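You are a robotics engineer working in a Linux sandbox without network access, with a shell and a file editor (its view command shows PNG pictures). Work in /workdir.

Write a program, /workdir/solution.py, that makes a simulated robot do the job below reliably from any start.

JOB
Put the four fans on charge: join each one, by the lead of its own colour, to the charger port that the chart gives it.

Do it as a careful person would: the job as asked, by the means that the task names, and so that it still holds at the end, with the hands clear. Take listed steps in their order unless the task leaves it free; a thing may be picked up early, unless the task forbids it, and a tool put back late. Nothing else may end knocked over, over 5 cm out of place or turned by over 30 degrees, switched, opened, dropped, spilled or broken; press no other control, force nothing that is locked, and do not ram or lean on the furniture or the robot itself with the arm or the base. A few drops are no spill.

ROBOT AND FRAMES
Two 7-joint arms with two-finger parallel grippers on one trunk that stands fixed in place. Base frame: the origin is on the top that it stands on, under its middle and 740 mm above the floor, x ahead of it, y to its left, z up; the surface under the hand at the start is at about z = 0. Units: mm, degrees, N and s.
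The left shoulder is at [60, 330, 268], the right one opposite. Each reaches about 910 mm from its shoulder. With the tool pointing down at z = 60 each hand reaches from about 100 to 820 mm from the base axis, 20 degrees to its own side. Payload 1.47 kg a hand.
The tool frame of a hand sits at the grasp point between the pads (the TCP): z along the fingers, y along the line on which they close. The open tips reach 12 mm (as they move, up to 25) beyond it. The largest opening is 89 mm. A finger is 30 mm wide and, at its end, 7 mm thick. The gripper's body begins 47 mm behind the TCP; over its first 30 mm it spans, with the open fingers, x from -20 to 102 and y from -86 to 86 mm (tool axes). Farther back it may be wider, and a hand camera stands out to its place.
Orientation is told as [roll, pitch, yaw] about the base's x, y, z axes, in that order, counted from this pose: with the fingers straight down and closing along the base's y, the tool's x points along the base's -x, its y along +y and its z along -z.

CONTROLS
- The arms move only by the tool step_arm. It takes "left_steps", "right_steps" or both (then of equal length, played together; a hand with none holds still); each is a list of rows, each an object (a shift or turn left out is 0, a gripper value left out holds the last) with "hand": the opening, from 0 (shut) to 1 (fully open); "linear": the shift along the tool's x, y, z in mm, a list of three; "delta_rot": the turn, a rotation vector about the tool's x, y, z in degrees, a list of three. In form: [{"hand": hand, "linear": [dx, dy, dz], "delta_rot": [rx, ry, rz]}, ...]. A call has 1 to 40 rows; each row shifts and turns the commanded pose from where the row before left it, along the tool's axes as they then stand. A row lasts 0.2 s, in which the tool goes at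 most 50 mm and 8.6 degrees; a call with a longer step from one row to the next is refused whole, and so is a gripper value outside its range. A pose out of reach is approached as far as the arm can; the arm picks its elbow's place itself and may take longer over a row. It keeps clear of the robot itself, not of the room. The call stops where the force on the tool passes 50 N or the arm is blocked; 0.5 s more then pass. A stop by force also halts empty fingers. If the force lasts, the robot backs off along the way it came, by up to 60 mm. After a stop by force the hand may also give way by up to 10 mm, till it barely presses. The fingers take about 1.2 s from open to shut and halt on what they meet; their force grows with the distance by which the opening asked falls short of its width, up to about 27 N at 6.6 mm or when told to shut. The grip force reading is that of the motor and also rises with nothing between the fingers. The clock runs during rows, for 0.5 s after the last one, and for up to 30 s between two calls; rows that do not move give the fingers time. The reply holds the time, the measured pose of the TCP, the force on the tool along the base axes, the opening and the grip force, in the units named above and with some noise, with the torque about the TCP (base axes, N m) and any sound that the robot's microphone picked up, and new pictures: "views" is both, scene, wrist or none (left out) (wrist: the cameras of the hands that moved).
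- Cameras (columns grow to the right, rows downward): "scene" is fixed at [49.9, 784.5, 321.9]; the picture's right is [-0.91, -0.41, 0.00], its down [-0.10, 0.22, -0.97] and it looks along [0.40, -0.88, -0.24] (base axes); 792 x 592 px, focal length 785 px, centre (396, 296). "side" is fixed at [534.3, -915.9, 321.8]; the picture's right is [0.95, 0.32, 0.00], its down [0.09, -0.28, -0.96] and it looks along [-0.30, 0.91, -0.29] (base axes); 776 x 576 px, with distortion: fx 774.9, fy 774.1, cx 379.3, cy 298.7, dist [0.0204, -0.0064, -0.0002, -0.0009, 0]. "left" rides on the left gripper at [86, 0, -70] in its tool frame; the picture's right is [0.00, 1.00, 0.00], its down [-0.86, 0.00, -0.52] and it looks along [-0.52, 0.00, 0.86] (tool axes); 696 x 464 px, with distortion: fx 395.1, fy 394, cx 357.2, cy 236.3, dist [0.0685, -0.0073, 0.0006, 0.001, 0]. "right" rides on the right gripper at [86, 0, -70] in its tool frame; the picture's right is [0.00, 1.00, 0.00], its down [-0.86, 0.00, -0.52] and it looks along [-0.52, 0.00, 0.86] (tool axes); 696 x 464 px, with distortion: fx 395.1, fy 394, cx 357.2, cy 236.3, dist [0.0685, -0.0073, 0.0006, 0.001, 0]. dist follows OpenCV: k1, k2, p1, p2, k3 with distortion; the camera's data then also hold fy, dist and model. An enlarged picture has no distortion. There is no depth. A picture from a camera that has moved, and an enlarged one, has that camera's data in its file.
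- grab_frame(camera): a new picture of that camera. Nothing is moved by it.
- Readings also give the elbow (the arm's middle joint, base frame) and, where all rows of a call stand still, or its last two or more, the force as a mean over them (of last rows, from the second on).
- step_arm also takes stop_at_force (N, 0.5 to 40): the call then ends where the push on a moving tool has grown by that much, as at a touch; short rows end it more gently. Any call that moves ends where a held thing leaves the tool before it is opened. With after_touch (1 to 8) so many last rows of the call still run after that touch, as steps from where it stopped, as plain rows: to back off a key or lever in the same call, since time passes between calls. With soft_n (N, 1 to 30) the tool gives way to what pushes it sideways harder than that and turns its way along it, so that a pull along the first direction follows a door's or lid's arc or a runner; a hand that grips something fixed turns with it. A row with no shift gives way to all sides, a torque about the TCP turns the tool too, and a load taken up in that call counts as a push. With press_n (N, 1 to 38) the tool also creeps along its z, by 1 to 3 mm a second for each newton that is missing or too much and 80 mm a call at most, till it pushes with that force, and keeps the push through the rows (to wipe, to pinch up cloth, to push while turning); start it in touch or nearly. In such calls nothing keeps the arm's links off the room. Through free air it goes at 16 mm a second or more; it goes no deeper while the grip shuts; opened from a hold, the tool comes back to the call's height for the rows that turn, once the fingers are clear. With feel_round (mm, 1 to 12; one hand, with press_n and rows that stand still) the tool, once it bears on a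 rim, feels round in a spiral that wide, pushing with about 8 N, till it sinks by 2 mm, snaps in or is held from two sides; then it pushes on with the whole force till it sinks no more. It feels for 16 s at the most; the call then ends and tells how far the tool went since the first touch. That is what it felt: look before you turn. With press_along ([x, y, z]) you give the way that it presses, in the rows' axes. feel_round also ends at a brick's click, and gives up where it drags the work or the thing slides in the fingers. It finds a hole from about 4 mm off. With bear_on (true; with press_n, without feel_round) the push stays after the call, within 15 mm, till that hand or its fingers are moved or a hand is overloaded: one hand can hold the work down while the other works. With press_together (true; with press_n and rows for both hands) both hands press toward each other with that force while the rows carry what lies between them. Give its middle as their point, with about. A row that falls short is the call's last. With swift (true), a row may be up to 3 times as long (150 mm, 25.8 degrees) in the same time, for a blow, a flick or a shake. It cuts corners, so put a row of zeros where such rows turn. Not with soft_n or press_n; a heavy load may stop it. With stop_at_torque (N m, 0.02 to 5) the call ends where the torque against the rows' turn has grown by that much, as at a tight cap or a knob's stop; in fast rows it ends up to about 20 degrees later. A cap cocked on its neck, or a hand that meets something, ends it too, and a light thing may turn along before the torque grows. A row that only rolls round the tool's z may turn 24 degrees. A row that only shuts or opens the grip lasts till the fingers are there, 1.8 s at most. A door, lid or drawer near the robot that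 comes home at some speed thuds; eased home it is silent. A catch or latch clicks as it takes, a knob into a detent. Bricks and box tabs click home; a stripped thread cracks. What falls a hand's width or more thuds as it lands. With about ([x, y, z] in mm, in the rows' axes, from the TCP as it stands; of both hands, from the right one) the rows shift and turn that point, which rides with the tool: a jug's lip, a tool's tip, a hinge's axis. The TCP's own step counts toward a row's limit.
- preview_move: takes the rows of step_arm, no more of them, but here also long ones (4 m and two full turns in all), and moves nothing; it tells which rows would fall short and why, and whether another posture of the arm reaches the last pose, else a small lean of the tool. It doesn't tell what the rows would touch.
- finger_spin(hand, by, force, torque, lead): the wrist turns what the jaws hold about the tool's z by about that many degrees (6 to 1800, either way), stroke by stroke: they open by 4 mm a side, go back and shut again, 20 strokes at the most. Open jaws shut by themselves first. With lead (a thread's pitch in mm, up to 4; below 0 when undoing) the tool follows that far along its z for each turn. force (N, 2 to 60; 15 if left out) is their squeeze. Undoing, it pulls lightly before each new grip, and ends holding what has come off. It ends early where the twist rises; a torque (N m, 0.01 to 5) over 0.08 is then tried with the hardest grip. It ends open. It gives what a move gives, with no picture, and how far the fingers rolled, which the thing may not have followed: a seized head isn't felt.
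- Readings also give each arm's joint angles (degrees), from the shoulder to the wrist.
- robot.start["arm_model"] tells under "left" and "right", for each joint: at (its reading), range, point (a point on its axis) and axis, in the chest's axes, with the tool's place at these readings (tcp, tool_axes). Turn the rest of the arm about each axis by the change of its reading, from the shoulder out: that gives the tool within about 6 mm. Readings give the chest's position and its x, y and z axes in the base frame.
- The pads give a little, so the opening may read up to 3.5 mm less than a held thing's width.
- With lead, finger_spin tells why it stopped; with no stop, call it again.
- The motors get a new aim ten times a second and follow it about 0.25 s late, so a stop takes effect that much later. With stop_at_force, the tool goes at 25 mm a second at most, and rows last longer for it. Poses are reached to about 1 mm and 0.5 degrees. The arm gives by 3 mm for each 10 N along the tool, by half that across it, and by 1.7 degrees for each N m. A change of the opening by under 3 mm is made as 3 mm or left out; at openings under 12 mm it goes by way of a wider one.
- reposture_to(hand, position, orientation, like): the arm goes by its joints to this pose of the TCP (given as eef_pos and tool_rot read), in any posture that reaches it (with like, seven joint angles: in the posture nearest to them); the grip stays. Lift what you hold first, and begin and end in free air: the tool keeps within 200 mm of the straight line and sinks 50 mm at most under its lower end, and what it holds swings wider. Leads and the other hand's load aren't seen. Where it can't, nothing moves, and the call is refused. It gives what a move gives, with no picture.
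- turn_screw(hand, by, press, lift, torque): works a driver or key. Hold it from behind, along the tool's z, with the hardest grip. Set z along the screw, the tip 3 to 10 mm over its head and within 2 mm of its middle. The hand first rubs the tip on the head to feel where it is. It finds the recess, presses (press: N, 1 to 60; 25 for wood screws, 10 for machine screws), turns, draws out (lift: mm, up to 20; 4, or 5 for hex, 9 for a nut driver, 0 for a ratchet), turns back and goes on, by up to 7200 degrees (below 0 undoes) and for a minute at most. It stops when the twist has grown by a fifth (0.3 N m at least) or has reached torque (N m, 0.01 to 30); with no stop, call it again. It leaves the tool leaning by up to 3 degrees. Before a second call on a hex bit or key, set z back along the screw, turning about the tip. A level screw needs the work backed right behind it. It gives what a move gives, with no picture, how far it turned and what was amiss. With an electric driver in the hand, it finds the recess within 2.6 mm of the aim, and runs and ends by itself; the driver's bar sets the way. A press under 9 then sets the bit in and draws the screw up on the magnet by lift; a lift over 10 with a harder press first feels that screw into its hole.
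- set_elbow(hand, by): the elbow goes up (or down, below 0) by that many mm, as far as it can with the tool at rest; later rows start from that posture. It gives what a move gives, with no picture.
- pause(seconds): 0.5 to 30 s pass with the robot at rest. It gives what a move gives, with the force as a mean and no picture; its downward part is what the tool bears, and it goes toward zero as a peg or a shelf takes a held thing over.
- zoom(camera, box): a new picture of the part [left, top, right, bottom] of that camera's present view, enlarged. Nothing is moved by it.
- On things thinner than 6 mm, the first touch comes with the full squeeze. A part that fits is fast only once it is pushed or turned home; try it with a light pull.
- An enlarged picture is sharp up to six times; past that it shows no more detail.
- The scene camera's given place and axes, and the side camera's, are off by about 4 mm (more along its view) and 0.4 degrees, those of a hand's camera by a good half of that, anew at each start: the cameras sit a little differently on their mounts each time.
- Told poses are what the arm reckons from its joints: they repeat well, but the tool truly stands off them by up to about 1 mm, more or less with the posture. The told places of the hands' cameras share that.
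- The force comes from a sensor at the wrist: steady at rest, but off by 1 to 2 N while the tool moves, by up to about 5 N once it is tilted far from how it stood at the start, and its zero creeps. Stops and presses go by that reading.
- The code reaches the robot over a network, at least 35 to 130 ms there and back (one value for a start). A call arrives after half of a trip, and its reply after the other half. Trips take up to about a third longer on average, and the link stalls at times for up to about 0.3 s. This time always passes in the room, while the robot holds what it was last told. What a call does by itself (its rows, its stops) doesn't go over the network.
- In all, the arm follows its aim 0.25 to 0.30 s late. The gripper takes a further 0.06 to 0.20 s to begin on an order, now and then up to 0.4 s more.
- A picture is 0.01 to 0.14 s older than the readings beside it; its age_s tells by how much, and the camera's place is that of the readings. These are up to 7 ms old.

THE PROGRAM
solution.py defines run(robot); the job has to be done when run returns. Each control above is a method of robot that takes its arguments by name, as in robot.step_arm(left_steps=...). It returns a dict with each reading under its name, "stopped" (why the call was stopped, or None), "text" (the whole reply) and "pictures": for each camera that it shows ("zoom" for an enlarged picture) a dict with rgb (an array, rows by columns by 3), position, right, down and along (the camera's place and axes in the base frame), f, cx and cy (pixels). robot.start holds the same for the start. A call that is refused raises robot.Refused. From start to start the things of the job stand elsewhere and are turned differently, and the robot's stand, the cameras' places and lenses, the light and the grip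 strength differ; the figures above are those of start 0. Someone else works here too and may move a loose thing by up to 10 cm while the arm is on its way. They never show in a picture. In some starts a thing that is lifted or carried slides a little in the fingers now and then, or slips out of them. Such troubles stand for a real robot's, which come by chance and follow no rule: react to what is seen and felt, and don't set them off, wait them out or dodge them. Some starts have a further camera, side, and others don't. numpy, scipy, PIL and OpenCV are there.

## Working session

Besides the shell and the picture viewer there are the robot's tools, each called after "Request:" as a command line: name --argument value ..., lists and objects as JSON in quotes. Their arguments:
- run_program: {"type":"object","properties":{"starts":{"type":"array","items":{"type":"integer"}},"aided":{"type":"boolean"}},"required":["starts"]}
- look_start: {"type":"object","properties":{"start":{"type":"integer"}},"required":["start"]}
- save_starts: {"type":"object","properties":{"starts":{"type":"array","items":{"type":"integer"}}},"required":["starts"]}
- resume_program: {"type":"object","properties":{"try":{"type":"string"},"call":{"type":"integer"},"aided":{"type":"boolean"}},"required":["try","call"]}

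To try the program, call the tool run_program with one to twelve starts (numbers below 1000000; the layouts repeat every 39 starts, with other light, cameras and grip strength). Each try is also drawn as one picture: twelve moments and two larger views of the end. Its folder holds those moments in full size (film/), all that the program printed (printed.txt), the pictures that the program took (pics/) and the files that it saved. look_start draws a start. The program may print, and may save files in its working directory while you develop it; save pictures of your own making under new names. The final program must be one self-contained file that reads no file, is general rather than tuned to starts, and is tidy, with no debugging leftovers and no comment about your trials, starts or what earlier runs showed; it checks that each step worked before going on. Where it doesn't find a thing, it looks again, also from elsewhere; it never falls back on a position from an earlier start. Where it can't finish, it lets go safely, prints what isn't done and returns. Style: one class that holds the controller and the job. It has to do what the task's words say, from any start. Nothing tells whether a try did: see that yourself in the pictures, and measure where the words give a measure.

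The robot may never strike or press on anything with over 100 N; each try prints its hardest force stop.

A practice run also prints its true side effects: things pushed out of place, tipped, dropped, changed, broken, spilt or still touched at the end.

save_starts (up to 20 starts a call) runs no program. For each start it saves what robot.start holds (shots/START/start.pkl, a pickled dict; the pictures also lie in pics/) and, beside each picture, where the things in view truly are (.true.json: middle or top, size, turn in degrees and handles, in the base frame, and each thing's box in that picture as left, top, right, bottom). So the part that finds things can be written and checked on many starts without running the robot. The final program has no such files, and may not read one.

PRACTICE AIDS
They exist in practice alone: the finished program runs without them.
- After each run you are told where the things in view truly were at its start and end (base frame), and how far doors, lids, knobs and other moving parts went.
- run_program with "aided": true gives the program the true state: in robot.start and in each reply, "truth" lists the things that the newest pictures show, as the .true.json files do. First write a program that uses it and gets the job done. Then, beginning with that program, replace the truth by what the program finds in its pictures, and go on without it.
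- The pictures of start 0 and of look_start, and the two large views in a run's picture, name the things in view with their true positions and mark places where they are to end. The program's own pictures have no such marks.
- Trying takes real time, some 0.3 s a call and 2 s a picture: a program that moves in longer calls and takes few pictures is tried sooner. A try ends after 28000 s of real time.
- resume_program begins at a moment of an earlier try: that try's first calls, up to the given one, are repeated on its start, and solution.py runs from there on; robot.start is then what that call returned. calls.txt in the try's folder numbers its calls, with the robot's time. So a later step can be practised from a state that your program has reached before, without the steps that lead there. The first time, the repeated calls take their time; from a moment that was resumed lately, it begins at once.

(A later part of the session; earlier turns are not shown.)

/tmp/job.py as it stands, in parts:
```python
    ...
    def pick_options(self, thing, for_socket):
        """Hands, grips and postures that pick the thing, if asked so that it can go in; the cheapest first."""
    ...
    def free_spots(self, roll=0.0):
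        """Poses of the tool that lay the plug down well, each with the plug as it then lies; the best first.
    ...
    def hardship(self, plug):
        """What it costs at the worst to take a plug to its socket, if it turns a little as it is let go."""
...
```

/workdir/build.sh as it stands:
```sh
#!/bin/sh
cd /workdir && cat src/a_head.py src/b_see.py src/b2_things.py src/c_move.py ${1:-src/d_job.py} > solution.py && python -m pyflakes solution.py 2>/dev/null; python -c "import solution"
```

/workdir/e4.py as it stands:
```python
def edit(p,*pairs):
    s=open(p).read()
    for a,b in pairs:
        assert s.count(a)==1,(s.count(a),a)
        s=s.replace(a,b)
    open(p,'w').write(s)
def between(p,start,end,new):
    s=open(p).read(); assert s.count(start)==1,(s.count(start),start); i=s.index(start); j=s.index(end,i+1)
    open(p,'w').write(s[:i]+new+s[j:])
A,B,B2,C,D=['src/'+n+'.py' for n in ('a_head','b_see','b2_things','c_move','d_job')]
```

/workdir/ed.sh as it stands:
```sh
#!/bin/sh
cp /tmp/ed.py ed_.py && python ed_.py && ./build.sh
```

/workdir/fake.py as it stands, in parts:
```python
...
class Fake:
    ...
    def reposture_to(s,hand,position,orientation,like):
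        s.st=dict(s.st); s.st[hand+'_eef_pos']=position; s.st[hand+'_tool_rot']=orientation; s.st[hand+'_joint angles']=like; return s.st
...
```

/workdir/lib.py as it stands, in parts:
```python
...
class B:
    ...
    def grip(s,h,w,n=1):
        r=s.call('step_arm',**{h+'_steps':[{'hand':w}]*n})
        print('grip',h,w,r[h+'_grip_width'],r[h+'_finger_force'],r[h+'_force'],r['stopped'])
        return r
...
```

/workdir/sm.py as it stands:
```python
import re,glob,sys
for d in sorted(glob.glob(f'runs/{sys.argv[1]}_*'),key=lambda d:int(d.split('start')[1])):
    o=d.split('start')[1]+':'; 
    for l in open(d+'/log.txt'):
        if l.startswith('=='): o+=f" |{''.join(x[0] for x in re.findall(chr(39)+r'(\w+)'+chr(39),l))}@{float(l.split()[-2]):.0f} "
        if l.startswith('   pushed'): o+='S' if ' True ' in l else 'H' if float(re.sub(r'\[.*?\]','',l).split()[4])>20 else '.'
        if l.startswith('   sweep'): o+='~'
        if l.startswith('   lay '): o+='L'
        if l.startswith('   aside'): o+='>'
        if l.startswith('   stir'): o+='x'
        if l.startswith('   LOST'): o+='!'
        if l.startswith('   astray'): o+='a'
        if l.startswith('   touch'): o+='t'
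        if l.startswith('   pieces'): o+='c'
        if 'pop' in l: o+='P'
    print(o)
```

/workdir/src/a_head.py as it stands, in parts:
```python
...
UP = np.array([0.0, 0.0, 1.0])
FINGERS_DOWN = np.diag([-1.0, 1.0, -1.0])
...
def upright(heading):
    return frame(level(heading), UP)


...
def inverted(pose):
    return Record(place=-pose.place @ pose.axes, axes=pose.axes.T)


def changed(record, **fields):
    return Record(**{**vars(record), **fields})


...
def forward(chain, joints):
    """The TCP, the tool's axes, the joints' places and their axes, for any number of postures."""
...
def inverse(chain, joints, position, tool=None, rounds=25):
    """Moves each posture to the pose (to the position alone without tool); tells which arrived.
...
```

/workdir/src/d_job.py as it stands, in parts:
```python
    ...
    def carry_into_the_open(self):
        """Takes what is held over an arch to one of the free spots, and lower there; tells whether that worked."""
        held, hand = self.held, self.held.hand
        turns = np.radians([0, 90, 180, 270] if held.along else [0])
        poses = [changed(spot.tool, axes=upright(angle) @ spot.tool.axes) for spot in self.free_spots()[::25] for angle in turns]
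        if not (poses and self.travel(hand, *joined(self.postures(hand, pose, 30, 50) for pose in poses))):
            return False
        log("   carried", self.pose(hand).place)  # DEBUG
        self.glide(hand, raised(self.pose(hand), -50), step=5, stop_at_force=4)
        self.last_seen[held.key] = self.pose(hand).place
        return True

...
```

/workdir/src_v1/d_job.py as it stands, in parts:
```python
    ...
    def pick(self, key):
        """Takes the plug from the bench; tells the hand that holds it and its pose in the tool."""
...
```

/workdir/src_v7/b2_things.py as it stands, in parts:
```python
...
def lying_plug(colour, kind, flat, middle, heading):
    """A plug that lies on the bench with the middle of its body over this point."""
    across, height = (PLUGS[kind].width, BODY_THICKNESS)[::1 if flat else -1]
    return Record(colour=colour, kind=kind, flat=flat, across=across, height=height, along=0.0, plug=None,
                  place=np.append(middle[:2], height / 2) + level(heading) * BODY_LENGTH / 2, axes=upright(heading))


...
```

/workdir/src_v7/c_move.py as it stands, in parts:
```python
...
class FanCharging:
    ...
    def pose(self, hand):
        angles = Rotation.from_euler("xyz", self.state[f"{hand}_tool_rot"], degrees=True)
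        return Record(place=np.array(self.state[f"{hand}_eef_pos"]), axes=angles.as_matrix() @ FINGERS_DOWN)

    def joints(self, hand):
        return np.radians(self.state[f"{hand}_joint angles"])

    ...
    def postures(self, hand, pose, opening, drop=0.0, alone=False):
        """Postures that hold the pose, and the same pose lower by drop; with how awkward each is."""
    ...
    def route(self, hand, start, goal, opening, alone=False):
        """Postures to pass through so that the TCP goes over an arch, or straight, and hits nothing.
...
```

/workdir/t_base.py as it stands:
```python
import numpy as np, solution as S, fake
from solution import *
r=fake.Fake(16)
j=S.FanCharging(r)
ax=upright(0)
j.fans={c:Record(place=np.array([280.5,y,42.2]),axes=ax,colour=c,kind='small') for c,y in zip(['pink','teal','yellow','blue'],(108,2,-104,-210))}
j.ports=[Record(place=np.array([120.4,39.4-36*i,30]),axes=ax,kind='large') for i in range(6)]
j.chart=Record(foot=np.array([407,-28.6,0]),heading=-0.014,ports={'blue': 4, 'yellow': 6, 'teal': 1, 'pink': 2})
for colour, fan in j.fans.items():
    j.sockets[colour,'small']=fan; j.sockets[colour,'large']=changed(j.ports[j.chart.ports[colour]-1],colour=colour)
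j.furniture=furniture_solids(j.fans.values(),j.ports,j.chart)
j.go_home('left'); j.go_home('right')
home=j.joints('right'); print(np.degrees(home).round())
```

```bash
cd /workdir && ./build.sh && sed -i 's/Fake(16)/Fake(94)/' t_base.py && cat t_base.py > t_via5.py && cat >> t_via5.py <<'EOF'
import time
j.seated={('pink','small'),('pink','large'),('yellow','small')}
key=('yellow','large'); homes=j.joints('left'),j.joints('right')
j.leads=np.array([[0,0,0.]])
def put(hand,q):
    tcp,tool,_,_=forward(j.chain[hand],q)
    j.state=r.reposture_to(hand,tcp.tolist(),Rotation.from_matrix(tool@FINGERS_DOWN).as_euler('xyz',degrees=True).tolist(),np.degrees(q).tolist())
p=lying_plug('yellow','large',True,np.array([-31.2,-169,0]),np.radians(161.2))
for trial in range(4):
    j.held=None; put('left',homes[0]); put('right',homes[1])
    q=j.pick_options(p,False)[0]; print(q.hand,np.degrees(q.grip.tilt),np.degrees(q.pick).round())
    j.last_seen[key]=p.place
    tcp,tool,_,_=forward(j.chain[q.hand],q.pick)
    low,_=inverse(j.chain[q.hand],q.pick[None],tcp+UP*2,tool)
    put(q.hand,low[0]); j.state[q.hand+'_grip_width']=17.0
    j.held=changed(p,key=key,hand=q.hand,grip=q.grip,posture=q.pick,as_it_lay=p,**vars(inverted(q.grip)))
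    fs=j.free_spots()
    print(len(fs),j.pose(q.hand).place.round(), [tuple(s.tool.place[:2].round().astype(int).tolist()) for s in fs[::25]])
    t=time.time()
    for s in fs[::10]:
        g,c=j.postures(q.hand,s.tool,30,50)
        if len(g):
            print('  ',s.tool.place.round(),len(g),c.min().round(1),sum(bool(j.route(q.hand,low[0],x,17)) for x in g[np.argsort(c)[:8]]))
    print(time.time()-t)
    break
# hardship map for flat and side
for flat in (True,False):
  print('flat',flat)
  for x,y in [(160,-400),(190,-370),(220,-340),(220,-400),(190,190),(160,160),(220,200),(0,-200),(20,-170),(-20,-220)]:
    print(x,y,[ (h,round(float(j.hardship(lying_plug('yellow','large',flat,np.array([x,y,0.]),np.radians(h)))),1)) for h in range(-180,180,40)])
EOF
python t_via5.py; rm -f log.txt
```

```text
[ 28. -52. -37. 126. -29.  98. -91.]
right 59.99999999999999 [ 59. -82.  79. 155.  47.  93. 102.]
44 [ -39. -166.  102.] [(214, -395), (126, 143)]
   [124. 145. 102.] 10 0.7 0
   [137. 153. 102.] 26 0.3 8
   [138. 180. 102.] 23 0.3 7
3.15053129196167
flat True
160 -400 [(-180, 1.9), (-140, 9.0), (-100, inf), (-60, inf), (-20, inf), (20, inf), (60, 9.0), (100, 2.3), (140, 2.1)]
190 -370 [(-180, 1.9), (-140, 2.4), (-100, 9.0), (-60, inf), (-20, inf), (20, inf), (60, inf), (100, 2.3), (140, 2.1)]
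220 -340 [(-180, 1.9), (-140, 5.3), (-100, 7.6), (-60, inf), (-20, inf), (20, inf), (60, 9.0), (100, 2.5), (140, 2.1)]
220 -400 [(-180, 1.9), (-140, 1.9), (-100, 4.4), (-60, inf), (-20, inf), (20, inf), (60, 3.5), (100, 2.2), (140, 2.1)]
190 190 [(-180, 9.0), (-140, 1.6), (-100, inf), (-60, inf), (-20, inf), (20, inf), (60, 4.9), (100, 9.0), (140, inf)]
160 160 [(-180, inf), (-140, 4.1), (-100, inf), (-60, inf), (-20, inf), (20, 9.0), (60, inf), (100, inf), (140, inf)]
220 200 [(-180, 3.6), (-140, 1.4), (-100, 9.0), (-60, inf), (-20, inf), (20, 9.0), (60, 3.9), (100, inf), (140, inf)]
0 -200 [(-180, inf), (-140, 5.2), (-100, inf), (-60, inf), (-20, 2.3), (20, 9.0), (60, inf), (100, inf), (140, inf)]
20 -170 [(-180, 9.0), (-140, 9.0), (-100, inf), (-60, inf), (-20, 2.3), (20, 3.5), (60, inf), (100, inf), (140, inf)]
-20 -220 [(-180, inf), (-140, 9.0), (-100, inf), (-60, 9.0), (-20, 2.3), (20, 2.9), (60, inf), (100, inf), (140, inf)]
flat False
160 -400 [(-180, inf), (-140, inf), (-100, inf), (-60, inf), (-20, inf), (20, inf), (60, inf), (100, inf), (140, inf)]
190 -370 [(-180, inf), (-140, inf), (-100, inf), (-60, inf), (-20, inf), (20, inf), (60, inf), (100, inf), (140, inf)]
220 -340 [(-180, inf), (-140, inf), (-100, inf), (-60, inf), (-20, inf), (20, inf), (60, inf), (100, inf), (140, inf)]
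220 -400 [(-180, inf), (-140, inf), (-100, inf), (-60, inf), (-20, inf), (20, inf), (60, inf), (100, inf), (140, inf)]
190 190 [(-180, inf), (-140, inf), (-100, inf), (-60, inf), (-20, inf), (20, inf), (60, inf), (100, inf), (140, inf)]
160 160 [(-180, inf), (-140, inf), (-100, inf), (-60, inf), (-20, inf), (20, inf), (60, inf), (100, inf), (140, inf)]
220 200 [(-180, inf), (-140, inf), (-100, inf), (-60, inf), (-20, inf), (20, inf), (60, inf), (100, inf), (140, inf)]
0 -200 [(-180, inf), (-140, inf), (-100, inf), (-60, inf), (-20, inf), (20, inf), (60, inf), (100, inf), (140, inf)]
20 -170 [(-180, inf), (-140, inf), (-100, inf), (-60, inf), (-20, inf), (20, inf), (60, inf), (100, inf), (140, inf)]
-20 -220 [(-180, inf), (-140, inf), (-100, inf), (-60, inf), (-20, inf), (20, inf), (60, inf), (100, inf), (140, inf)]
```

```bash
cd /workdir && cat > /tmp/ed.py <<'EOF'
from e4 import *
edit(D,("""        turns = np.radians([0, 90, 180, 270] if held.along else [0])
        poses = [changed(spot.tool, axes=upright(angle) @ spot.tool.axes) for spot in self.free_spots()[::25] for angle in turns]
""","""        spots, turns = self.free_spots(), np.radians([0, 90, 180, 270] if held.along else [0])
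        poses = [changed(spot.tool, axes=upright(angle) @ spot.tool.axes)
                 for spot in spots[::len(spots) // 16 + 1] for angle in turns]
"""))
EOF
./ed.sh
```

```text
(no output)
```

Request:
run_program --starts '[94,133,172,211,250,289,177,161,169,156,140,146]' --aided true

```text
start 94: the program ran to its end; ended at 2304 s after 1377 calls; force stops 0; side effects: none; picture: runs/032_start94/film.png
truly, at the start (base frame, mm): pink charging lead middle [327.0, 310.0, 2.0]; large pink plug middle [224.0, 393.0, 5.0], turned -118.0 degrees; small pink plug middle [202.0, 350.0, 5.0], turned -118.0 degrees; teal charging lead middle [275.0, 216.0, 2.0]; large teal plug middle [171.0, 282.0, 5.0], turned -128.0 degrees; small teal plug middle [143.0, 244.0, 5.0], turned -128.0 degrees; yellow charging lead middle [92.0, -207.0, 2.0]; large yellow plug middle [-38.0, -182.0, 5.0], turned -55.0 degrees; small yellow plug middle [-9.0, -221.0, 5.0], turned -55.0 degrees; blue charging lead middle [347.0, -484.0, 2.0]; large blue plug middle [236.0, -410.0, 5.0], turned -113.0 degrees; small blue plug middle [219.0, -455.0, 5.0], turned -113.0 degrees; port chart middle [515.0, -28.0, 133.0], turned -91.0 degrees; blue hand fan middle [292.0, -209.0, 31.0], turned -90.0 degrees; yellow hand fan middle [292.0, -103.0, 31.0], turned -90.0 degrees; teal hand fan middle [292.0, 3.0, 31.0], turned -90.0 degrees
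truly, at the end (base frame, mm): pink charging lead middle [233.0, -6.0, 58.0]; large pink plug middle [122.0, 4.0, 45.0], turned 91.0 degrees; small pink plug middle [280.0, 109.0, 58.0], turned 92.0 degrees; teal charging lead middle [234.0, 50.0, 66.0]; large teal plug middle [122.0, 40.0, 46.0], turned 90.0 degrees; small teal plug middle [281.0, 3.0, 58.0], turned 90.0 degrees; yellow charging lead middle [141.0, -99.0, 80.0]; large yellow plug middle [122.0, -140.0, 45.0], turned 90.0 degrees; small yellow plug middle [282.0, -104.0, 58.0], turned 93.0 degrees; blue charging lead middle [228.0, -162.0, 79.0]; large blue plug middle [122.0, -69.0, 45.0], turned -90.0 degrees; small blue plug middle [280.0, -209.0, 58.0], turned 88.0 degrees; blue hand fan middle [290.0, -209.0, 31.0], turned -90.0 degrees
All four fans are on charge.
[('yl', ['no hand can take it where it lies', 'no hand can take it where it lies', 'no hand can take it where it lies', 'no hand can take it where it lies', 'no hand can take it where it lies', 'no hand can take it where it lies', 'no hand can take it where it lies', 'no hand can take it where it lies', 'no hand can take it where it lies', 'no hand can take it where it lies', 'no hand can take it where it lies']), ('ys', ['no hand can take it where it lies', 'no hand can take it where it lies'])]

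start 133: the program ran to its end; ended at 1641 s after 989 calls; force stops 0; side effects: none; picture: runs/032_start133/film.png
truly, at the start (base frame, mm): pink charging lead middle [327.0, 310.0, 2.0]; large pink plug middle [224.0, 393.0, 5.0], turned -118.0 degrees; small pink plug middle [202.0, 350.0, 5.0], turned -118.0 degrees; teal charging lead middle [275.0, 216.0, 2.0]; large teal plug middle [171.0, 282.0, 5.0], turned -128.0 degrees; small teal plug middle [143.0, 244.0, 5.0], turned -128.0 degrees; yellow charging lead middle [92.0, -207.0, 2.0]; large yellow plug middle [-38.0, -182.0, 5.0], turned -55.0 degrees; small yellow plug middle [-9.0, -221.0, 5.0], turned -55.0 degrees; blue charging lead middle [347.0, -484.0, 2.0]; large blue plug middle [236.0, -410.0, 5.0], turned -113.0 degrees; small blue plug middle [219.0, -455.0, 5.0], turned -113.0 degrees; port chart middle [515.0, -28.0, 133.0], turned -91.0 degrees; pink hand fan middle [292.0, 109.0, 31.0], turned -90.0 degrees; teal hand fan middle [292.0, 3.0, 31.0], turned -90.0 degrees; blue hand fan middle [292.0, -209.0, 31.0], turned -90.0 degrees
truly, at the end (base frame, mm): pink charging lead middle [233.0, -7.0, 57.0]; large pink plug middle [122.0, 4.0, 45.0], turned 91.0 degrees; small pink plug middle [281.0, 108.0, 58.0], turned 91.0 degrees; teal charging lead middle [240.0, 49.0, 68.0]; large teal plug middle [121.0, 40.0, 45.0], turned 90.0 degrees; small teal plug middle [280.0, 3.0, 58.0], turned 90.0 degrees; yellow charging lead middle [206.0, -153.0, 63.0]; large yellow plug middle [122.0, -140.0, 45.0], turned -91.0 degrees; small yellow plug middle [281.0, -104.0, 58.0], turned 90.0 degrees; blue charging lead middle [227.0, -163.0, 89.0]; large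 blue plug middle [122.0, -68.0, 45.0], turned -90.0 degrees; small blue plug middle [281.0, -209.0, 58.0], turned 90.0 degrees; blue hand fan middle [291.0, -209.0, 31.0], turned -90.0 degrees
All four fans are on charge.
[('tl', ['no hand can take it where it lies']), ('yl', ['no hand can take it where it lies', 'no hand can take it where it lies', 'no hand can take it where it lies'])]

start 172: the program ran to its end; ended at 1501 s after 984 calls; force stops 0; side effects: none; picture: runs/032_start172/film.png
truly, at the start (base frame, mm): pink charging lead middle [327.0, 310.0, 2.0]; large pink plug middle [224.0, 393.0, 5.0], turned -118.0 degrees; small pink plug middle [202.0, 350.0, 5.0], turned -118.0 degrees; teal charging lead middle [275.0, 216.0, 2.0]; large teal plug middle [171.0, 282.0, 5.0], turned -128.0 degrees; small teal plug middle [143.0, 244.0, 5.0], turned -128.0 degrees; yellow charging lead middle [92.0, -207.0, 2.0]; large yellow plug middle [-38.0, -182.0, 5.0], turned -55.0 degrees; small yellow plug middle [-9.0, -221.0, 5.0], turned -55.0 degrees; blue charging lead middle [347.0, -484.0, 2.0]; large blue plug middle [236.0, -410.0, 5.0], turned -113.0 degrees; small blue plug middle [219.0, -455.0, 5.0], turned -113.0 degrees; port chart middle [515.0, -28.0, 133.0], turned -91.0 degrees; pink hand fan middle [292.0, 109.0, 31.0], turned -90.0 degrees; teal hand fan middle [292.0, 3.0, 31.0], turned -90.0 degrees; blue hand fan middle [292.0, -209.0, 31.0], turned -90.0 degrees
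truly, at the end (base frame, mm): pink charging lead middle [234.0, -5.0, 56.0]; large pink plug middle [122.0, 4.0, 45.0], turned 91.0 degrees; small pink plug middle [281.0, 110.0, 58.0], turned 90.0 degrees; teal charging lead middle [169.0, 26.0, 75.0]; large teal plug middle [123.0, 41.0, 45.0], turned 90.0 degrees; small teal plug middle [282.0, 4.0, 58.0], turned 91.0 degrees; yellow charging lead middle [150.0, -148.0, 68.0]; large yellow plug middle [122.0, -141.0, 45.0], turned -91.0 degrees; small yellow plug middle [281.0, -104.0, 58.0], turned 91.0 degrees; blue charging lead middle [178.0, -146.0, 71.0]; large blue plug middle [122.0, -68.0, 45.0], turned 91.0 degrees; small blue plug middle [281.0, -210.0, 58.0], turned 89.0 degrees; blue hand fan middle [290.0, -210.0, 31.0], turned -90.0 degrees
All four fans are on charge.
[('yl', ['no hand can take it where it lies', 'no hand can take it where it lies', 'no hand can take it where it lies'])]

start 211: the program ran to its end; ended at 2100 s after 1284 calls; force stops 0; side effects: none; picture: runs/032_start211/film.png
truly, at the start (base frame, mm): pink charging lead middle [327.0, 310.0, 2.0]; large pink plug middle [224.0, 393.0, 5.0], turned -118.0 degrees; small pink plug middle [202.0, 350.0, 5.0], turned -118.0 degrees; teal charging lead middle [275.0, 216.0, 2.0]; large teal plug middle [171.0, 282.0, 5.0], turned -128.0 degrees; small teal plug middle [143.0, 244.0, 5.0], turned -128.0 degrees; yellow charging lead middle [92.0, -207.0, 2.0]; large yellow plug middle [-38.0, -182.0, 5.0], turned -55.0 degrees; blue charging lead middle [347.0, -484.0, 2.0]; large blue plug middle [236.0, -410.0, 5.0], turned -113.0 degrees; small blue plug middle [219.0, -455.0, 5.0],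 turned -113.0 degrees; port chart middle [515.0, -28.0, 133.0], turned -91.0 degrees; teal hand fan middle [292.0, 3.0, 31.0], turned -90.0 degrees; pink hand fan middle [292.0, 109.0, 31.0], turned -90.0 degrees; blue hand fan middle [292.0, -209.0, 31.0], turned -90.0 degrees; yellow hand fan middle [292.0, -103.0, 31.0], turned -90.0 degrees
truly, at the end (base frame, mm): pink charging lead middle [239.0, -4.0, 56.0]; large pink plug middle [123.0, 4.0, 47.0], turned 90.0 degrees; small pink plug middle [282.0, 109.0, 58.0], turned 92.0 degrees; teal charging lead middle [180.0, -43.0, 49.0]; large teal plug middle [122.0, 40.0, 45.0], turned 90.0 degrees; small teal plug middle [271.0, 3.0, 62.0], turned 145.0 degrees; yellow charging lead middle [186.0, -83.0, 44.0]; large yellow plug middle [122.0, -140.0, 45.0], turned -89.0 degrees; small yellow plug middle [281.0, -97.0, 60.0], turned 88.0 degrees; blue charging lead middle [185.0, -137.0, 60.0]; large blue plug middle [122.0, -69.0, 45.0], turned 90.0 degrees; small blue plug middle [280.0, -209.0, 58.0], turned 90.0 degrees; blue hand fan middle [290.0, -209.0, 31.0], turned -90.0 degrees
All four fans are on charge.
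[('ts', ['a lead kept lying on its socket', 'the fingers did not close on it']), ('yl', ['no hand can take it where it lies', 'no hand can take it where it lies', 'no hand can take it where it lies', 'no hand can take it where it lies']), ('ys', ['no hand can take it where it lies'])]

start 250: the program ran to its end; ended at 2566 s after 1493 calls; force stops 0; side effects: none; picture: runs/032_start250/film.png
truly, at the start (base frame, mm): pink charging lead middle [327.0, 310.0, 2.0]; large pink plug middle [224.0, 393.0, 5.0], turned -118.0 degrees; small pink plug middle [202.0, 350.0, 5.0], turned -118.0 degrees; teal charging lead middle [275.0, 216.0, 2.0]; large teal plug middle [171.0, 282.0, 5.0], turned -128.0 degrees; small teal plug middle [143.0, 244.0, 5.0], turned -128.0 degrees; yellow charging lead middle [92.0, -207.0, 2.0]; large yellow plug middle [-38.0, -182.0, 5.0], turned -55.0 degrees; small yellow plug middle [-9.0, -221.0, 5.0], turned -55.0 degrees; blue charging lead middle [347.0, -484.0, 2.0]; large blue plug middle [236.0, -410.0, 5.0], turned -113.0 degrees; small blue plug middle [219.0, -455.0, 5.0], turned -113.0 degrees; port chart middle [515.0, -28.0, 133.0], turned -91.0 degrees; teal hand fan middle [292.0, 3.0, 31.0], turned -90.0 degrees; pink hand fan middle [292.0, 109.0, 31.0], turned -90.0 degrees; blue hand fan middle [292.0, -209.0, 31.0], turned -90.0 degrees
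truly, at the end (base frame, mm): pink charging lead middle [233.0, -5.0, 59.0]; large pink plug middle [122.0, 4.0, 45.0], turned 91.0 degrees; small pink plug middle [281.0, 109.0, 58.0], turned 92.0 degrees; teal charging lead middle [236.0, 50.0, 67.0]; large teal plug middle [123.0, 39.0, 45.0], turned 90.0 degrees; small teal plug middle [281.0, 3.0, 58.0], turned 90.0 degrees; yellow charging lead middle [156.0, -114.0, 75.0]; large yellow plug middle [122.0, -140.0, 45.0], turned 90.0 degrees; small yellow plug middle [280.0, -103.0, 58.0], turned 92.0 degrees; blue charging lead middle [177.0, -140.0, 69.0]; large blue plug middle [121.0, -68.0, 45.0], turned 91.0 degrees; small blue plug middle [281.0, -209.0, 58.0], turned 90.0 degrees; blue hand fan middle [291.0, -209.0, 31.0], turned -90.0 degrees
All four fans are on charge.
[('yl', ['no hand can take it where it lies', 'no hand can take it where it lies', 'a lead kept lying on its socket']), ('ys', ['it did not lie where it had been seen', "something lay in the fingers' way", 'the fingers did not close on it'])]

start 289: the program ran to its end; ended at 1935 s after 1153 calls; force stops 0; side effects: none; picture: runs/032_start289/film.png
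truly, at the start (base frame, mm): pink charging lead middle [327.0, 310.0, 2.0]; large pink plug middle [224.0, 393.0, 5.0], turned -118.0 degrees; small pink plug middle [202.0, 350.0, 5.0], turned -118.0 degrees; teal charging lead middle [275.0, 216.0, 2.0]; large teal plug middle [171.0, 282.0, 5.0], turned -128.0 degrees; small teal plug middle [143.0, 244.0, 5.0], turned -128.0 degrees; yellow charging lead middle [92.0, -207.0, 2.0]; large yellow plug middle [-38.0, -182.0, 5.0], turned -55.0 degrees; small yellow plug middle [-9.0, -221.0, 5.0], turned -55.0 degrees; blue charging lead middle [347.0, -484.0, 2.0]; large blue plug middle [236.0, -410.0, 5.0], turned -113.0 degrees; small blue plug middle [219.0, -455.0, 5.0], turned -113.0 degrees; blue hand fan middle [292.0, -209.0, 31.0], turned -90.0 degrees; port chart middle [515.0, -28.0, 133.0], turned -91.0 degrees; pink hand fan middle [292.0, 109.0, 31.0], turned -90.0 degrees; teal hand fan middle [292.0, 3.0, 31.0], turned -90.0 degrees
truly, at the end (base frame, mm): pink charging lead middle [233.0, -2.0, 55.0]; large pink plug middle [123.0, 7.0, 46.0], turned 91.0 degrees; small pink plug middle [280.0, 108.0, 58.0], turned 91.0 degrees; teal charging lead middle [235.0, 50.0, 66.0]; large teal plug middle [123.0, 39.0, 46.0], turned 90.0 degrees; small teal plug middle [281.0, 3.0, 58.0], turned 90.0 degrees; yellow charging lead middle [168.0, -113.0, 57.0]; large yellow plug middle [122.0, -141.0, 46.0], turned -91.0 degrees; small yellow plug middle [280.0, -98.0, 60.0], turned 89.0 degrees; blue charging lead middle [229.0, -167.0, 68.0]; large blue plug middle [122.0, -70.0, 45.0], turned -90.0 degrees; small blue plug middle [280.0, -209.0, 58.0], turned 89.0 degrees; blue hand fan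 middle [290.0, -209.0, 31.0], turned -90.0 degrees
All four fans are on charge.
[('yl', ['no hand can take it where it lies', 'no hand can take it where it lies', 'no hand can take it where it lies', 'no hand can take it where it lies', 'no hand can take it where it lies', 'no hand can take it where it lies', 'no hand can take it where it lies']), ('ys', ['no hand can take it where it lies'])]

start 177: the program ran to its end; ended at 1221 s after 851 calls; force stops 0; side effects: none; picture: runs/032_start177/film.png
truly, at the start (base frame, mm): pink charging lead middle [194.0, 424.0, 2.0]; large pink plug middle [66.0, 460.0, 5.0], turned -96.0 degrees; small pink plug middle [63.0, 413.0, 5.0], turned -96.0 degrees; teal charging lead middle [251.0, 284.0, 2.0]; large teal plug middle [153.0, 288.0, 5.0], turned -125.0 degrees; small teal plug middle [126.0, 248.0, 5.0], turned -125.0 degrees; yellow charging lead middle [158.0, -159.0, 3.0]; large yellow plug middle [36.0, -146.0, 5.0], turned -84.0 degrees; small yellow plug middle [42.0, -194.0, 5.0], turned -84.0 degrees; blue charging lead middle [250.0, -226.0, 2.0]; large blue plug middle [121.0, -198.0, 5.0], turned -92.0 degrees; small blue plug middle [121.0, -246.0, 5.0], turned -92.0 degrees; pink hand fan middle [342.0, 209.0, 31.0], turned -90.0 degrees; blue hand fan middle [342.0, -109.0, 31.0], turned -90.0 degrees; teal hand fan middle [342.0, 103.0, 31.0], turned -90.0 degrees; yellow hand fan middle [342.0, -3.0, 31.0], turned -90.0 degrees
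truly, at the end (base frame, mm): pink charging lead middle [228.0, 166.0, 51.0]; large pink plug middle [172.0, 104.0, 45.0], turned 89.0 degrees; small pink plug middle [330.0, 209.0, 58.0], turned 89.0 degrees; teal charging lead middle [190.0, 132.0, 68.0]; large teal plug middle [171.0, 140.0, 45.0], turned -90.0 degrees; small teal plug middle [330.0, 103.0, 58.0], turned 88.0 degrees; yellow charging lead middle [256.0, -73.0, 47.0]; large yellow plug middle [172.0, -40.0, 46.0], turned -90.0 degrees; small yellow plug middle [332.0, -4.0, 58.0], turned -89.0 degrees; blue charging lead middle [224.0, -66.0, 62.0]; large blue plug middle [171.0, 32.0, 45.0], turned -89.0 degrees; small blue plug middle [330.0, -109.0, 58.0], turned 89.0 degrees; pink hand fan middle [340.0, 209.0, 31.0], turned -90.0 degrees
All four fans are on charge.
[('pl', ['no hand can take it where it lies']), ('ps', ['no hand can take it where it lies']), ('tl', ['no hand can take it where it lies']), ('bs', ['no hand can take it where it lies'])]

start 161: the program ran to its end; ended at 1677 s after 1101 calls; force stops 0; side effects: none; picture: runs/032_start161/film.png
truly, at the start (base frame, mm): pink charging lead middle [424.0, 291.0, 3.0]; large pink plug middle [295.0, 322.0, 5.0], turned -94.0 degrees; small pink plug middle [294.0, 275.0, 5.0], turned -87.0 degrees; teal charging lead middle [364.0, 227.0, 2.0]; large teal plug middle [236.0, 188.0, 5.0], turned -63.0 degrees; small teal plug middle [261.0, 147.0, 5.0], turned -63.0 degrees; yellow charging lead middle [330.0, -389.0, 3.0]; large yellow plug middle [220.0, -322.0, 5.0], turned -107.0 degrees; small yellow plug middle [198.0, -365.0, 5.0], turned -105.0 degrees; blue charging lead middle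 [331.0, -439.0, 3.0]; large blue plug middle [196.0, -450.0, 5.0], turned -80.0 degrees; small blue plug middle [217.0, -494.0, 5.0], turned -76.0 degrees; pink hand fan middle [392.0, 59.0, 31.0], turned -90.0 degrees; teal hand fan middle [392.0, -47.0, 31.0], turned -90.0 degrees; yellow hand fan middle [392.0, -153.0, 31.0], turned -90.0 degrees; port chart middle [612.0, -125.0, 133.0], turned -91.0 degrees
truly, at the end (base frame, mm): pink charging lead middle [302.0, -43.0, 66.0]; large pink plug middle [222.0, -46.0, 45.0], turned 90.0 degrees; small pink plug middle [381.0, 58.0, 58.0], turned 88.0 degrees; teal charging lead middle [343.0, 3.0, 78.0]; large teal plug middle [222.0, -10.0, 45.0], turned 90.0 degrees; small teal plug middle [381.0, -47.0, 58.0], turned -89.0 degrees; yellow charging lead middle [316.0, -215.0, 62.0]; large yellow plug middle [222.0, -191.0, 45.0], turned 90.0 degrees; small yellow plug middle [380.0, -153.0, 58.0], turned 88.0 degrees; blue charging lead middle [320.0, -160.0, 80.0]; large blue plug middle [223.0, -117.0, 45.0], turned 90.0 degrees; small blue plug middle [381.0, -260.0, 58.0], turned -90.0 degrees; blue hand fan middle [391.0, -259.0, 31.0], turned -90.0 degrees
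All four fans are on charge.
[('yl', ['no hand can take it where it lies', 'no hand can take it where it lies']), ('ys', ['a lead kept lying on its socket']), ('bs', ['no hand can take it where it lies'])]

start 169: the program ran to its end; ended at 1195 s after 821 calls; force stops 0; side effects: none; picture: runs/032_start169/film.png
truly, at the start (base frame, mm): pink charging lead middle [450.0, 329.0, 2.0]; large pink plug middle [333.0, 392.0, 5.0], turned -108.0 degrees; small pink plug middle [319.0, 346.0, 5.0], turned -108.0 degrees; teal charging lead middle [297.0, 252.0, 2.0]; large teal plug middle [192.0, 302.0, 5.0], turned -128.0 degrees; small teal plug middle [163.0, 264.0, 5.0], turned -128.0 degrees; yellow charging lead middle [434.0, -335.0, 2.0]; large yellow plug middle [316.0, -274.0, 5.0], turned -107.0 degrees; small yellow plug middle [303.0, -321.0, 5.0], turned -107.0 degrees; blue charging lead middle [313.0, -352.0, 2.0]; large blue plug middle [203.0, -273.0, 5.0], turned -97.0 degrees; small blue plug middle [198.0, -321.0, 5.0], turned -97.0 degrees; blue hand fan middle [392.0, -159.0, 31.0], turned -90.0 degrees; yellow hand fan middle [392.0, -53.0, 31.0], turned -90.0 degrees; pink hand fan middle [392.0, 159.0, 31.0], turned -90.0 degrees; teal hand fan middle [392.0, 53.0, 31.0], turned -90.0 degrees
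truly, at the end (base frame, mm): pink charging lead middle [334.0, 124.0, 80.0]; large pink plug middle [222.0, 54.0, 46.0], turned -90.0 degrees; small pink plug middle [381.0, 159.0, 58.0], turned 90.0 degrees; teal charging lead middle [306.0, 92.0, 45.0]; large teal plug middle [222.0, 90.0, 46.0], turned 91.0 degrees; small teal plug middle [381.0, 54.0, 59.0], turned -89.0 degrees; yellow charging lead middle [326.0, -46.0, 60.0]; large yellow plug middle [222.0, -90.0, 46.0], turned -91.0 degrees; small yellow plug middle [381.0, -53.0, 59.0], turned 90.0 degrees; blue charging lead middle [294.0, -70.0, 54.0]; large blue plug middle [221.0, -18.0, 45.0], turned 90.0 degrees; small blue plug middle [381.0, -159.0, 58.0], turned 90.0 degrees
All four fans are on charge.
[('ys', ['a lead kept lying on its socket'])]

start 156: the program ran to its end; ended at 1206 s after 823 calls; force stops 0; side effects: none; picture: runs/032_start156/film.png
truly, at the start (base frame, mm): pink charging lead middle [272.0, 248.0, 2.0]; large pink plug middle [161.0, 266.0, 5.0], turned -117.0 degrees; small pink plug middle [140.0, 223.0, 5.0], turned -117.0 degrees; teal charging lead middle [300.0, 158.0, 2.0]; large teal plug middle [219.0, 134.0, 5.0], turned -124.0 degrees; small teal plug middle [193.0, 94.0, 5.0], turned -124.0 degrees; yellow charging lead middle [344.0, -215.0, 18.0]; large yellow plug middle [217.0, -244.0, 5.0], turned -64.0 degrees; small yellow plug middle [239.0, -287.0, 5.0], turned -64.0 degrees; blue charging lead middle [473.0, -387.0, 2.0]; large blue plug middle [342.0, -408.0, 5.0], turned -71.0 degrees; small blue plug middle [359.0, -452.0, 5.0], turned -71.0 degrees; pink hand fan middle [442.0, 109.0, 31.0], turned -90.0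 degrees; teal hand fan middle [442.0, 3.0, 31.0], turned -90.0 degrees; blue hand fan middle [442.0, -209.0, 31.0], turned -90.0 degrees; port chart middle [667.0, -26.0, 133.0], turned -90.0 degrees
truly, at the end (base frame, mm): pink charging lead middle [339.0, 116.0, 52.0]; large pink plug middle [272.0, 4.0, 45.0], turned -91.0 degrees; small pink plug middle [431.0, 110.0, 58.0], turned -90.0 degrees; teal charging lead middle [349.0, 51.0, 42.0]; large teal plug middle [272.0, 40.0, 45.0], turned 90.0 degrees; small teal plug middle [432.0, 3.0, 58.0], turned -91.0 degrees; yellow charging lead middle [342.0, -45.0, 64.0]; large yellow plug middle [272.0, -140.0, 46.0], turned 90.0 degrees; small yellow plug middle [432.0, -104.0, 58.0], turned -88.0 degrees; blue charging lead middle [368.0, -153.0, 70.0]; large blue plug middle [272.0, -68.0, 45.0], turned -90.0 degrees; small blue plug middle [430.0, -209.0, 58.0], turned 89.0 degrees
All four fans are on charge.
[('ys', ['a lead kept lying on its socket'])]

start 140: the program ran to its end; ended at 1731 s after 1157 calls; force stops 0; side effects: none; picture: runs/032_start140/film.png
truly, at the start (base frame, mm): pink charging lead middle [266.0, 438.0, 2.0]; large pink plug middle [134.0, 445.0, 5.0], turned -83.0 degrees; small pink plug middle [141.0, 398.0, 5.0], turned -83.0 degrees; teal charging lead middle [511.0, 402.0, 8.0]; large teal plug middle [398.0, 459.0, 5.0], turned -111.0 degrees; small teal plug middle [382.0, 414.0, 5.0], turned -111.0 degrees; yellow charging lead middle [244.0, -114.0, 2.0]; large yellow plug middle [109.0, -114.0, 5.0], turned -53.0 degrees; small yellow plug middle [139.0, -151.0, 5.0], turned -53.0 degrees; blue charging lead middle [407.0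, -126.0, 2.0]; large blue plug middle [277.0, -85.0, 5.0], turned -81.0 degrees; small blue plug middle [286.0, -133.0, 5.0], turned -81.0 degrees; pink hand fan middle [442.0, 309.0, 31.0], turned -90.0 degrees; blue hand fan middle [442.0, -9.0, 31.0], turned -90.0 degrees; yellow hand fan middle [442.0, 97.0, 31.0], turned -90.0 degrees; teal hand fan middle [442.0, 203.0, 31.0], turned -90.0 degrees
truly, at the end (base frame, mm): pink charging lead middle [382.0, 193.0, 61.0]; large pink plug middle [272.0, 204.0, 45.0], turned 90.0 degrees; small pink plug middle [431.0, 309.0, 58.0], turned 90.0 degrees; teal charging lead middle [389.0, 251.0, 69.0]; large teal plug middle [272.0, 240.0, 45.0], turned 90.0 degrees; small teal plug middle [431.0, 202.0, 58.0], turned 91.0 degrees; yellow charging lead middle [391.0, 27.0, 59.0]; large yellow plug middle [272.0, 60.0, 45.0], turned 90.0 degrees; small yellow plug middle [432.0, 96.0, 58.0], turned -90.0 degrees; blue charging lead middle [389.0, 48.0, 63.0]; large blue plug middle [271.0, 132.0, 45.0], turned -90.0 degrees; small blue plug middle [430.0, -9.0, 61.0], turned 89.0 degrees; pink hand fan middle [440.0, 309.0, 31.0], turned -90.0 degrees
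All four fans are on charge.
[('tl', ['no hand can take it where it lies']), ('ts', ['no hand can take it where it lies']), ('yl', ['it did not lie where it had been seen']), ('bs', ['no hand can take it where it lies', 'the fingers did not close on it'])]

start 146: the program ran to its end; ended at 2603 s after 1610 calls; force stops 0; side effects: none; picture: runs/032_start146/film.png
truly, at the start (base frame, mm): pink charging lead middle [269.0, 223.0, 5.0]; large pink plug middle [147.0, 270.0, 5.0], turned -99.0 degrees; small pink plug middle [141.0, 222.0, 5.0], turned -99.0 degrees; teal charging lead middle [338.0, 265.0, 2.0]; large teal plug middle [216.0, 214.0, 5.0], turned -57.0 degrees; small teal plug middle [243.0, 174.0, 5.0], turned -57.0 degrees; yellow charging lead middle [312.0, -283.0, 2.0]; large yellow plug middle [190.0, -220.0, 5.0], turned -89.0 degrees; small yellow plug middle [192.0, -268.0, 5.0], turned -89.0 degrees; blue charging lead middle [345.0, -403.0, 2.0]; large blue plug middle [239.0, -324.0, 5.0], turned -116.0 degrees; small blue plug middle [219.0, -367.0, 5.0], turned -116.0 degrees; blue hand fan middle [442.0, -209.0, 31.0], turned -90.0 degrees; yellow hand fan middle [442.0, -103.0, 31.0], turned -90.0 degrees; pink hand fan middle [442.0, 109.0, 31.0], turned -90.0 degrees; teal hand fan middle [442.0, 3.0, 31.0], turned -90.0 degrees
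truly, at the end (base frame, mm): pink charging lead middle [275.0, -3.0, 45.0]; large pink plug middle [271.0, 3.0, 45.0], turned -90.0 degrees; small pink plug middle [296.0, 66.0, 41.0], turned -127.0 degrees; teal charging lead middle [335.0, 31.0, 49.0]; large teal plug middle [272.0, 41.0, 45.0], turned 89.0 degrees; small teal plug middle [433.0, 3.0, 58.0], turned -87.0 degrees; yellow charging lead middle [372.0, -123.0, 47.0]; large yellow plug middle [271.0, -140.0, 45.0], turned 90.0 degrees; small yellow plug middle [431.0, -104.0, 58.0], turned -89.0 degrees; blue charging lead middle [368.0, -83.0, 57.0]; large blue plug middle [272.0, -68.0, 45.0], turned 89.0 degrees; small blue plug middle [431.0, -209.0, 58.0], turned 90.0 degrees; teal hand fan middle [443.0, 3.0, 31.0], turned -90.0 degrees; pink hand fan middle [441.0, 109.0, 31.0], turned -90.0 degrees; yellow hand fan middle [441.0, -104.0, 31.0], turned -90.0 degrees; blue hand fan middle [441.0, -209.0, 31.0], turned -90.0 degrees
TIMEOUT [('pl', True, ['it came out again', 'it was not found', 'no hand can take i', 'it came out again']), ('ps', False, ['it was not found', 'it was not found', 'it was not found', 'it was not found', 'it was not found', 'it was not found']), ('tl', True, ['it came out again', 'no hand can take i', 'it came out again'])]
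```

```bash
cd /workdir && python sm.py 032 | cut -c1-420; grep -n "pop" runs/032_*/log.txt | cut -c1-200
```

```text
94: |ps@52 tS |pl@172 tS |ys@265 aaact |ys@449 aaaaaact |ys@609 aaaaatS |yl@825 t |yl@904 aaaaaaaaaaaat |yl@1101 ctL |yl@1181 tL |ts@1235 t>>S |tl@1420 tS |bs@1504 tH.S |bl@1646 tS |yl@1736 tL |yl@1801 tL |yl@1856 tL |yl@1909 tct |yl@2000 ctL |yl@2049 tL |yl@2104 tL |yl@2161 tS
133: |ps@53 tS |pl@174 tS |ys@264 aaaatS |yl@458 t |yl@541 aaaaaaaaaaaaact |yl@804 tL |yl@859 taS |ts@978 tx>>>>S |tl@1222 tL |tl@1276 tS |bs@1364 tS |bl@1498 tS
140: |ps@64 tS |pl@165 tS |ts@255 tL |ts@322 tS |tl@433 tL |tl@525 tS |ys@610 tS |yl@757 tL |yl@871 tS |bs@1121 tL |bs@1204 tctL |bs@1328 t>x>>..S |bl@1557 tS
146: |ys@37 tS |yl@143 tS |ts@226 t..S |tl@364 tS |ps@459 ctL |ps@640 ctL |ps@832 ctL |ps@995 ctL |pl@1162 tS |bs@1256 tS |bl@1361 tS |ps@1454 ctL |ps@1621 cttLP |tl@1877 tLP |tl@1995 t~~S |pl@2140 ctL |pl@2330 tL |pl@2417 tS |ps@2539 c
156: |ts@38 tS |tl@165 t>.S |ys@316 t>>>>L |ys@569 tS |yl@674 t.S |bs@774 tS |bl@882 tS |ps@972 tS |pl@1082 tS
161: |ps@48 tS |pl@173 t.S |ys@293 t>>>>L |ys@551 t..S |yl@709 ttL |yl@818 tL |yl@879 t....S |ts@1043 t.S |tl@1169 tS |bs@1261 ttctL |bs@1381 t>S |bl@1528 t.S
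169: |ys@44 t>>>>L |ys@308 tS |yl@420 tS |ts@536 tS |tl@632 t..S |ps@749 tS |pl@856 tS |bs@950 tS |bl@1058 tS
172: |ps@52 tS |pl@167 tS |ys@257 aatS |yl@434 t |yl@520 aaaaaaaaaaaactL |yl@732 tL |yl@783 tS |ts@900 tS |tl@1012 t...H~~...S |bs@1258 tS |bl@1366 tS
177: |ps@46 ctL |ps@136 tS |pl@233 tL |pl@282 t.S |ys@378 t..S |yl@511 tS |ts@596 tS |tl@700 ctL |tl@753 tS |bs@835 tL |bs@900 tx>>>S |bl@1094 tS
211: |ps@52 tS |pl@162 tS |ys@253 aact |ys@452 aatS |yl@636 tL |yl@750 tL |yl@826 tL |yl@878 tL |ts@929 t>>>>L |ts@1204 tttL |ts@1321 t>...S |tl@1500 t~~S |bs@1645 tS |bl@1753 tS |yl@1853 tP>>S
250: |ps@52 tS |pl@170 tS |ys@264 aact |ys@449 aaataaaaaa |ys@668 aaaaaaaaaaaaaaatct |ys@951 aatS |yl@1107 t |yl@1184 aaaaaaaaaaaactaat |yl@1488 tHHH~~H~~H~~HL |yl@1910 tS |ts@2039 t>>S |tl@2230 tS |bs@2324 tS |bl@2429 tS
289: |ps@49 tH.S |pl@203 tS |ts@294 t>xS |tl@439 tS |ys@540 aaaaaaaaaact |ys@828 aaat..S |yl@1026 tL |yl@1128 tL |yl@1192 tL |yl@1245 tL |bs@1300 txS |bl@1400 tS |yl@1490 tct |yl@1602 tL |yl@1674 tct |yl@1793 tS
runs/032_start146/log.txt:925:      # 1145 step_arm ['heard: pop'] stopped in row 37 (right hand): the force on the tool changed by as much as was asked; the commanded pose now lies on the row's line,
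runs/032_start146/log.txt:995:      # 1228 step_arm ['heard: pop'] None
runs/032_start211/log.txt:816:      # 1127 reposture_to ['heard: pop'] None
```

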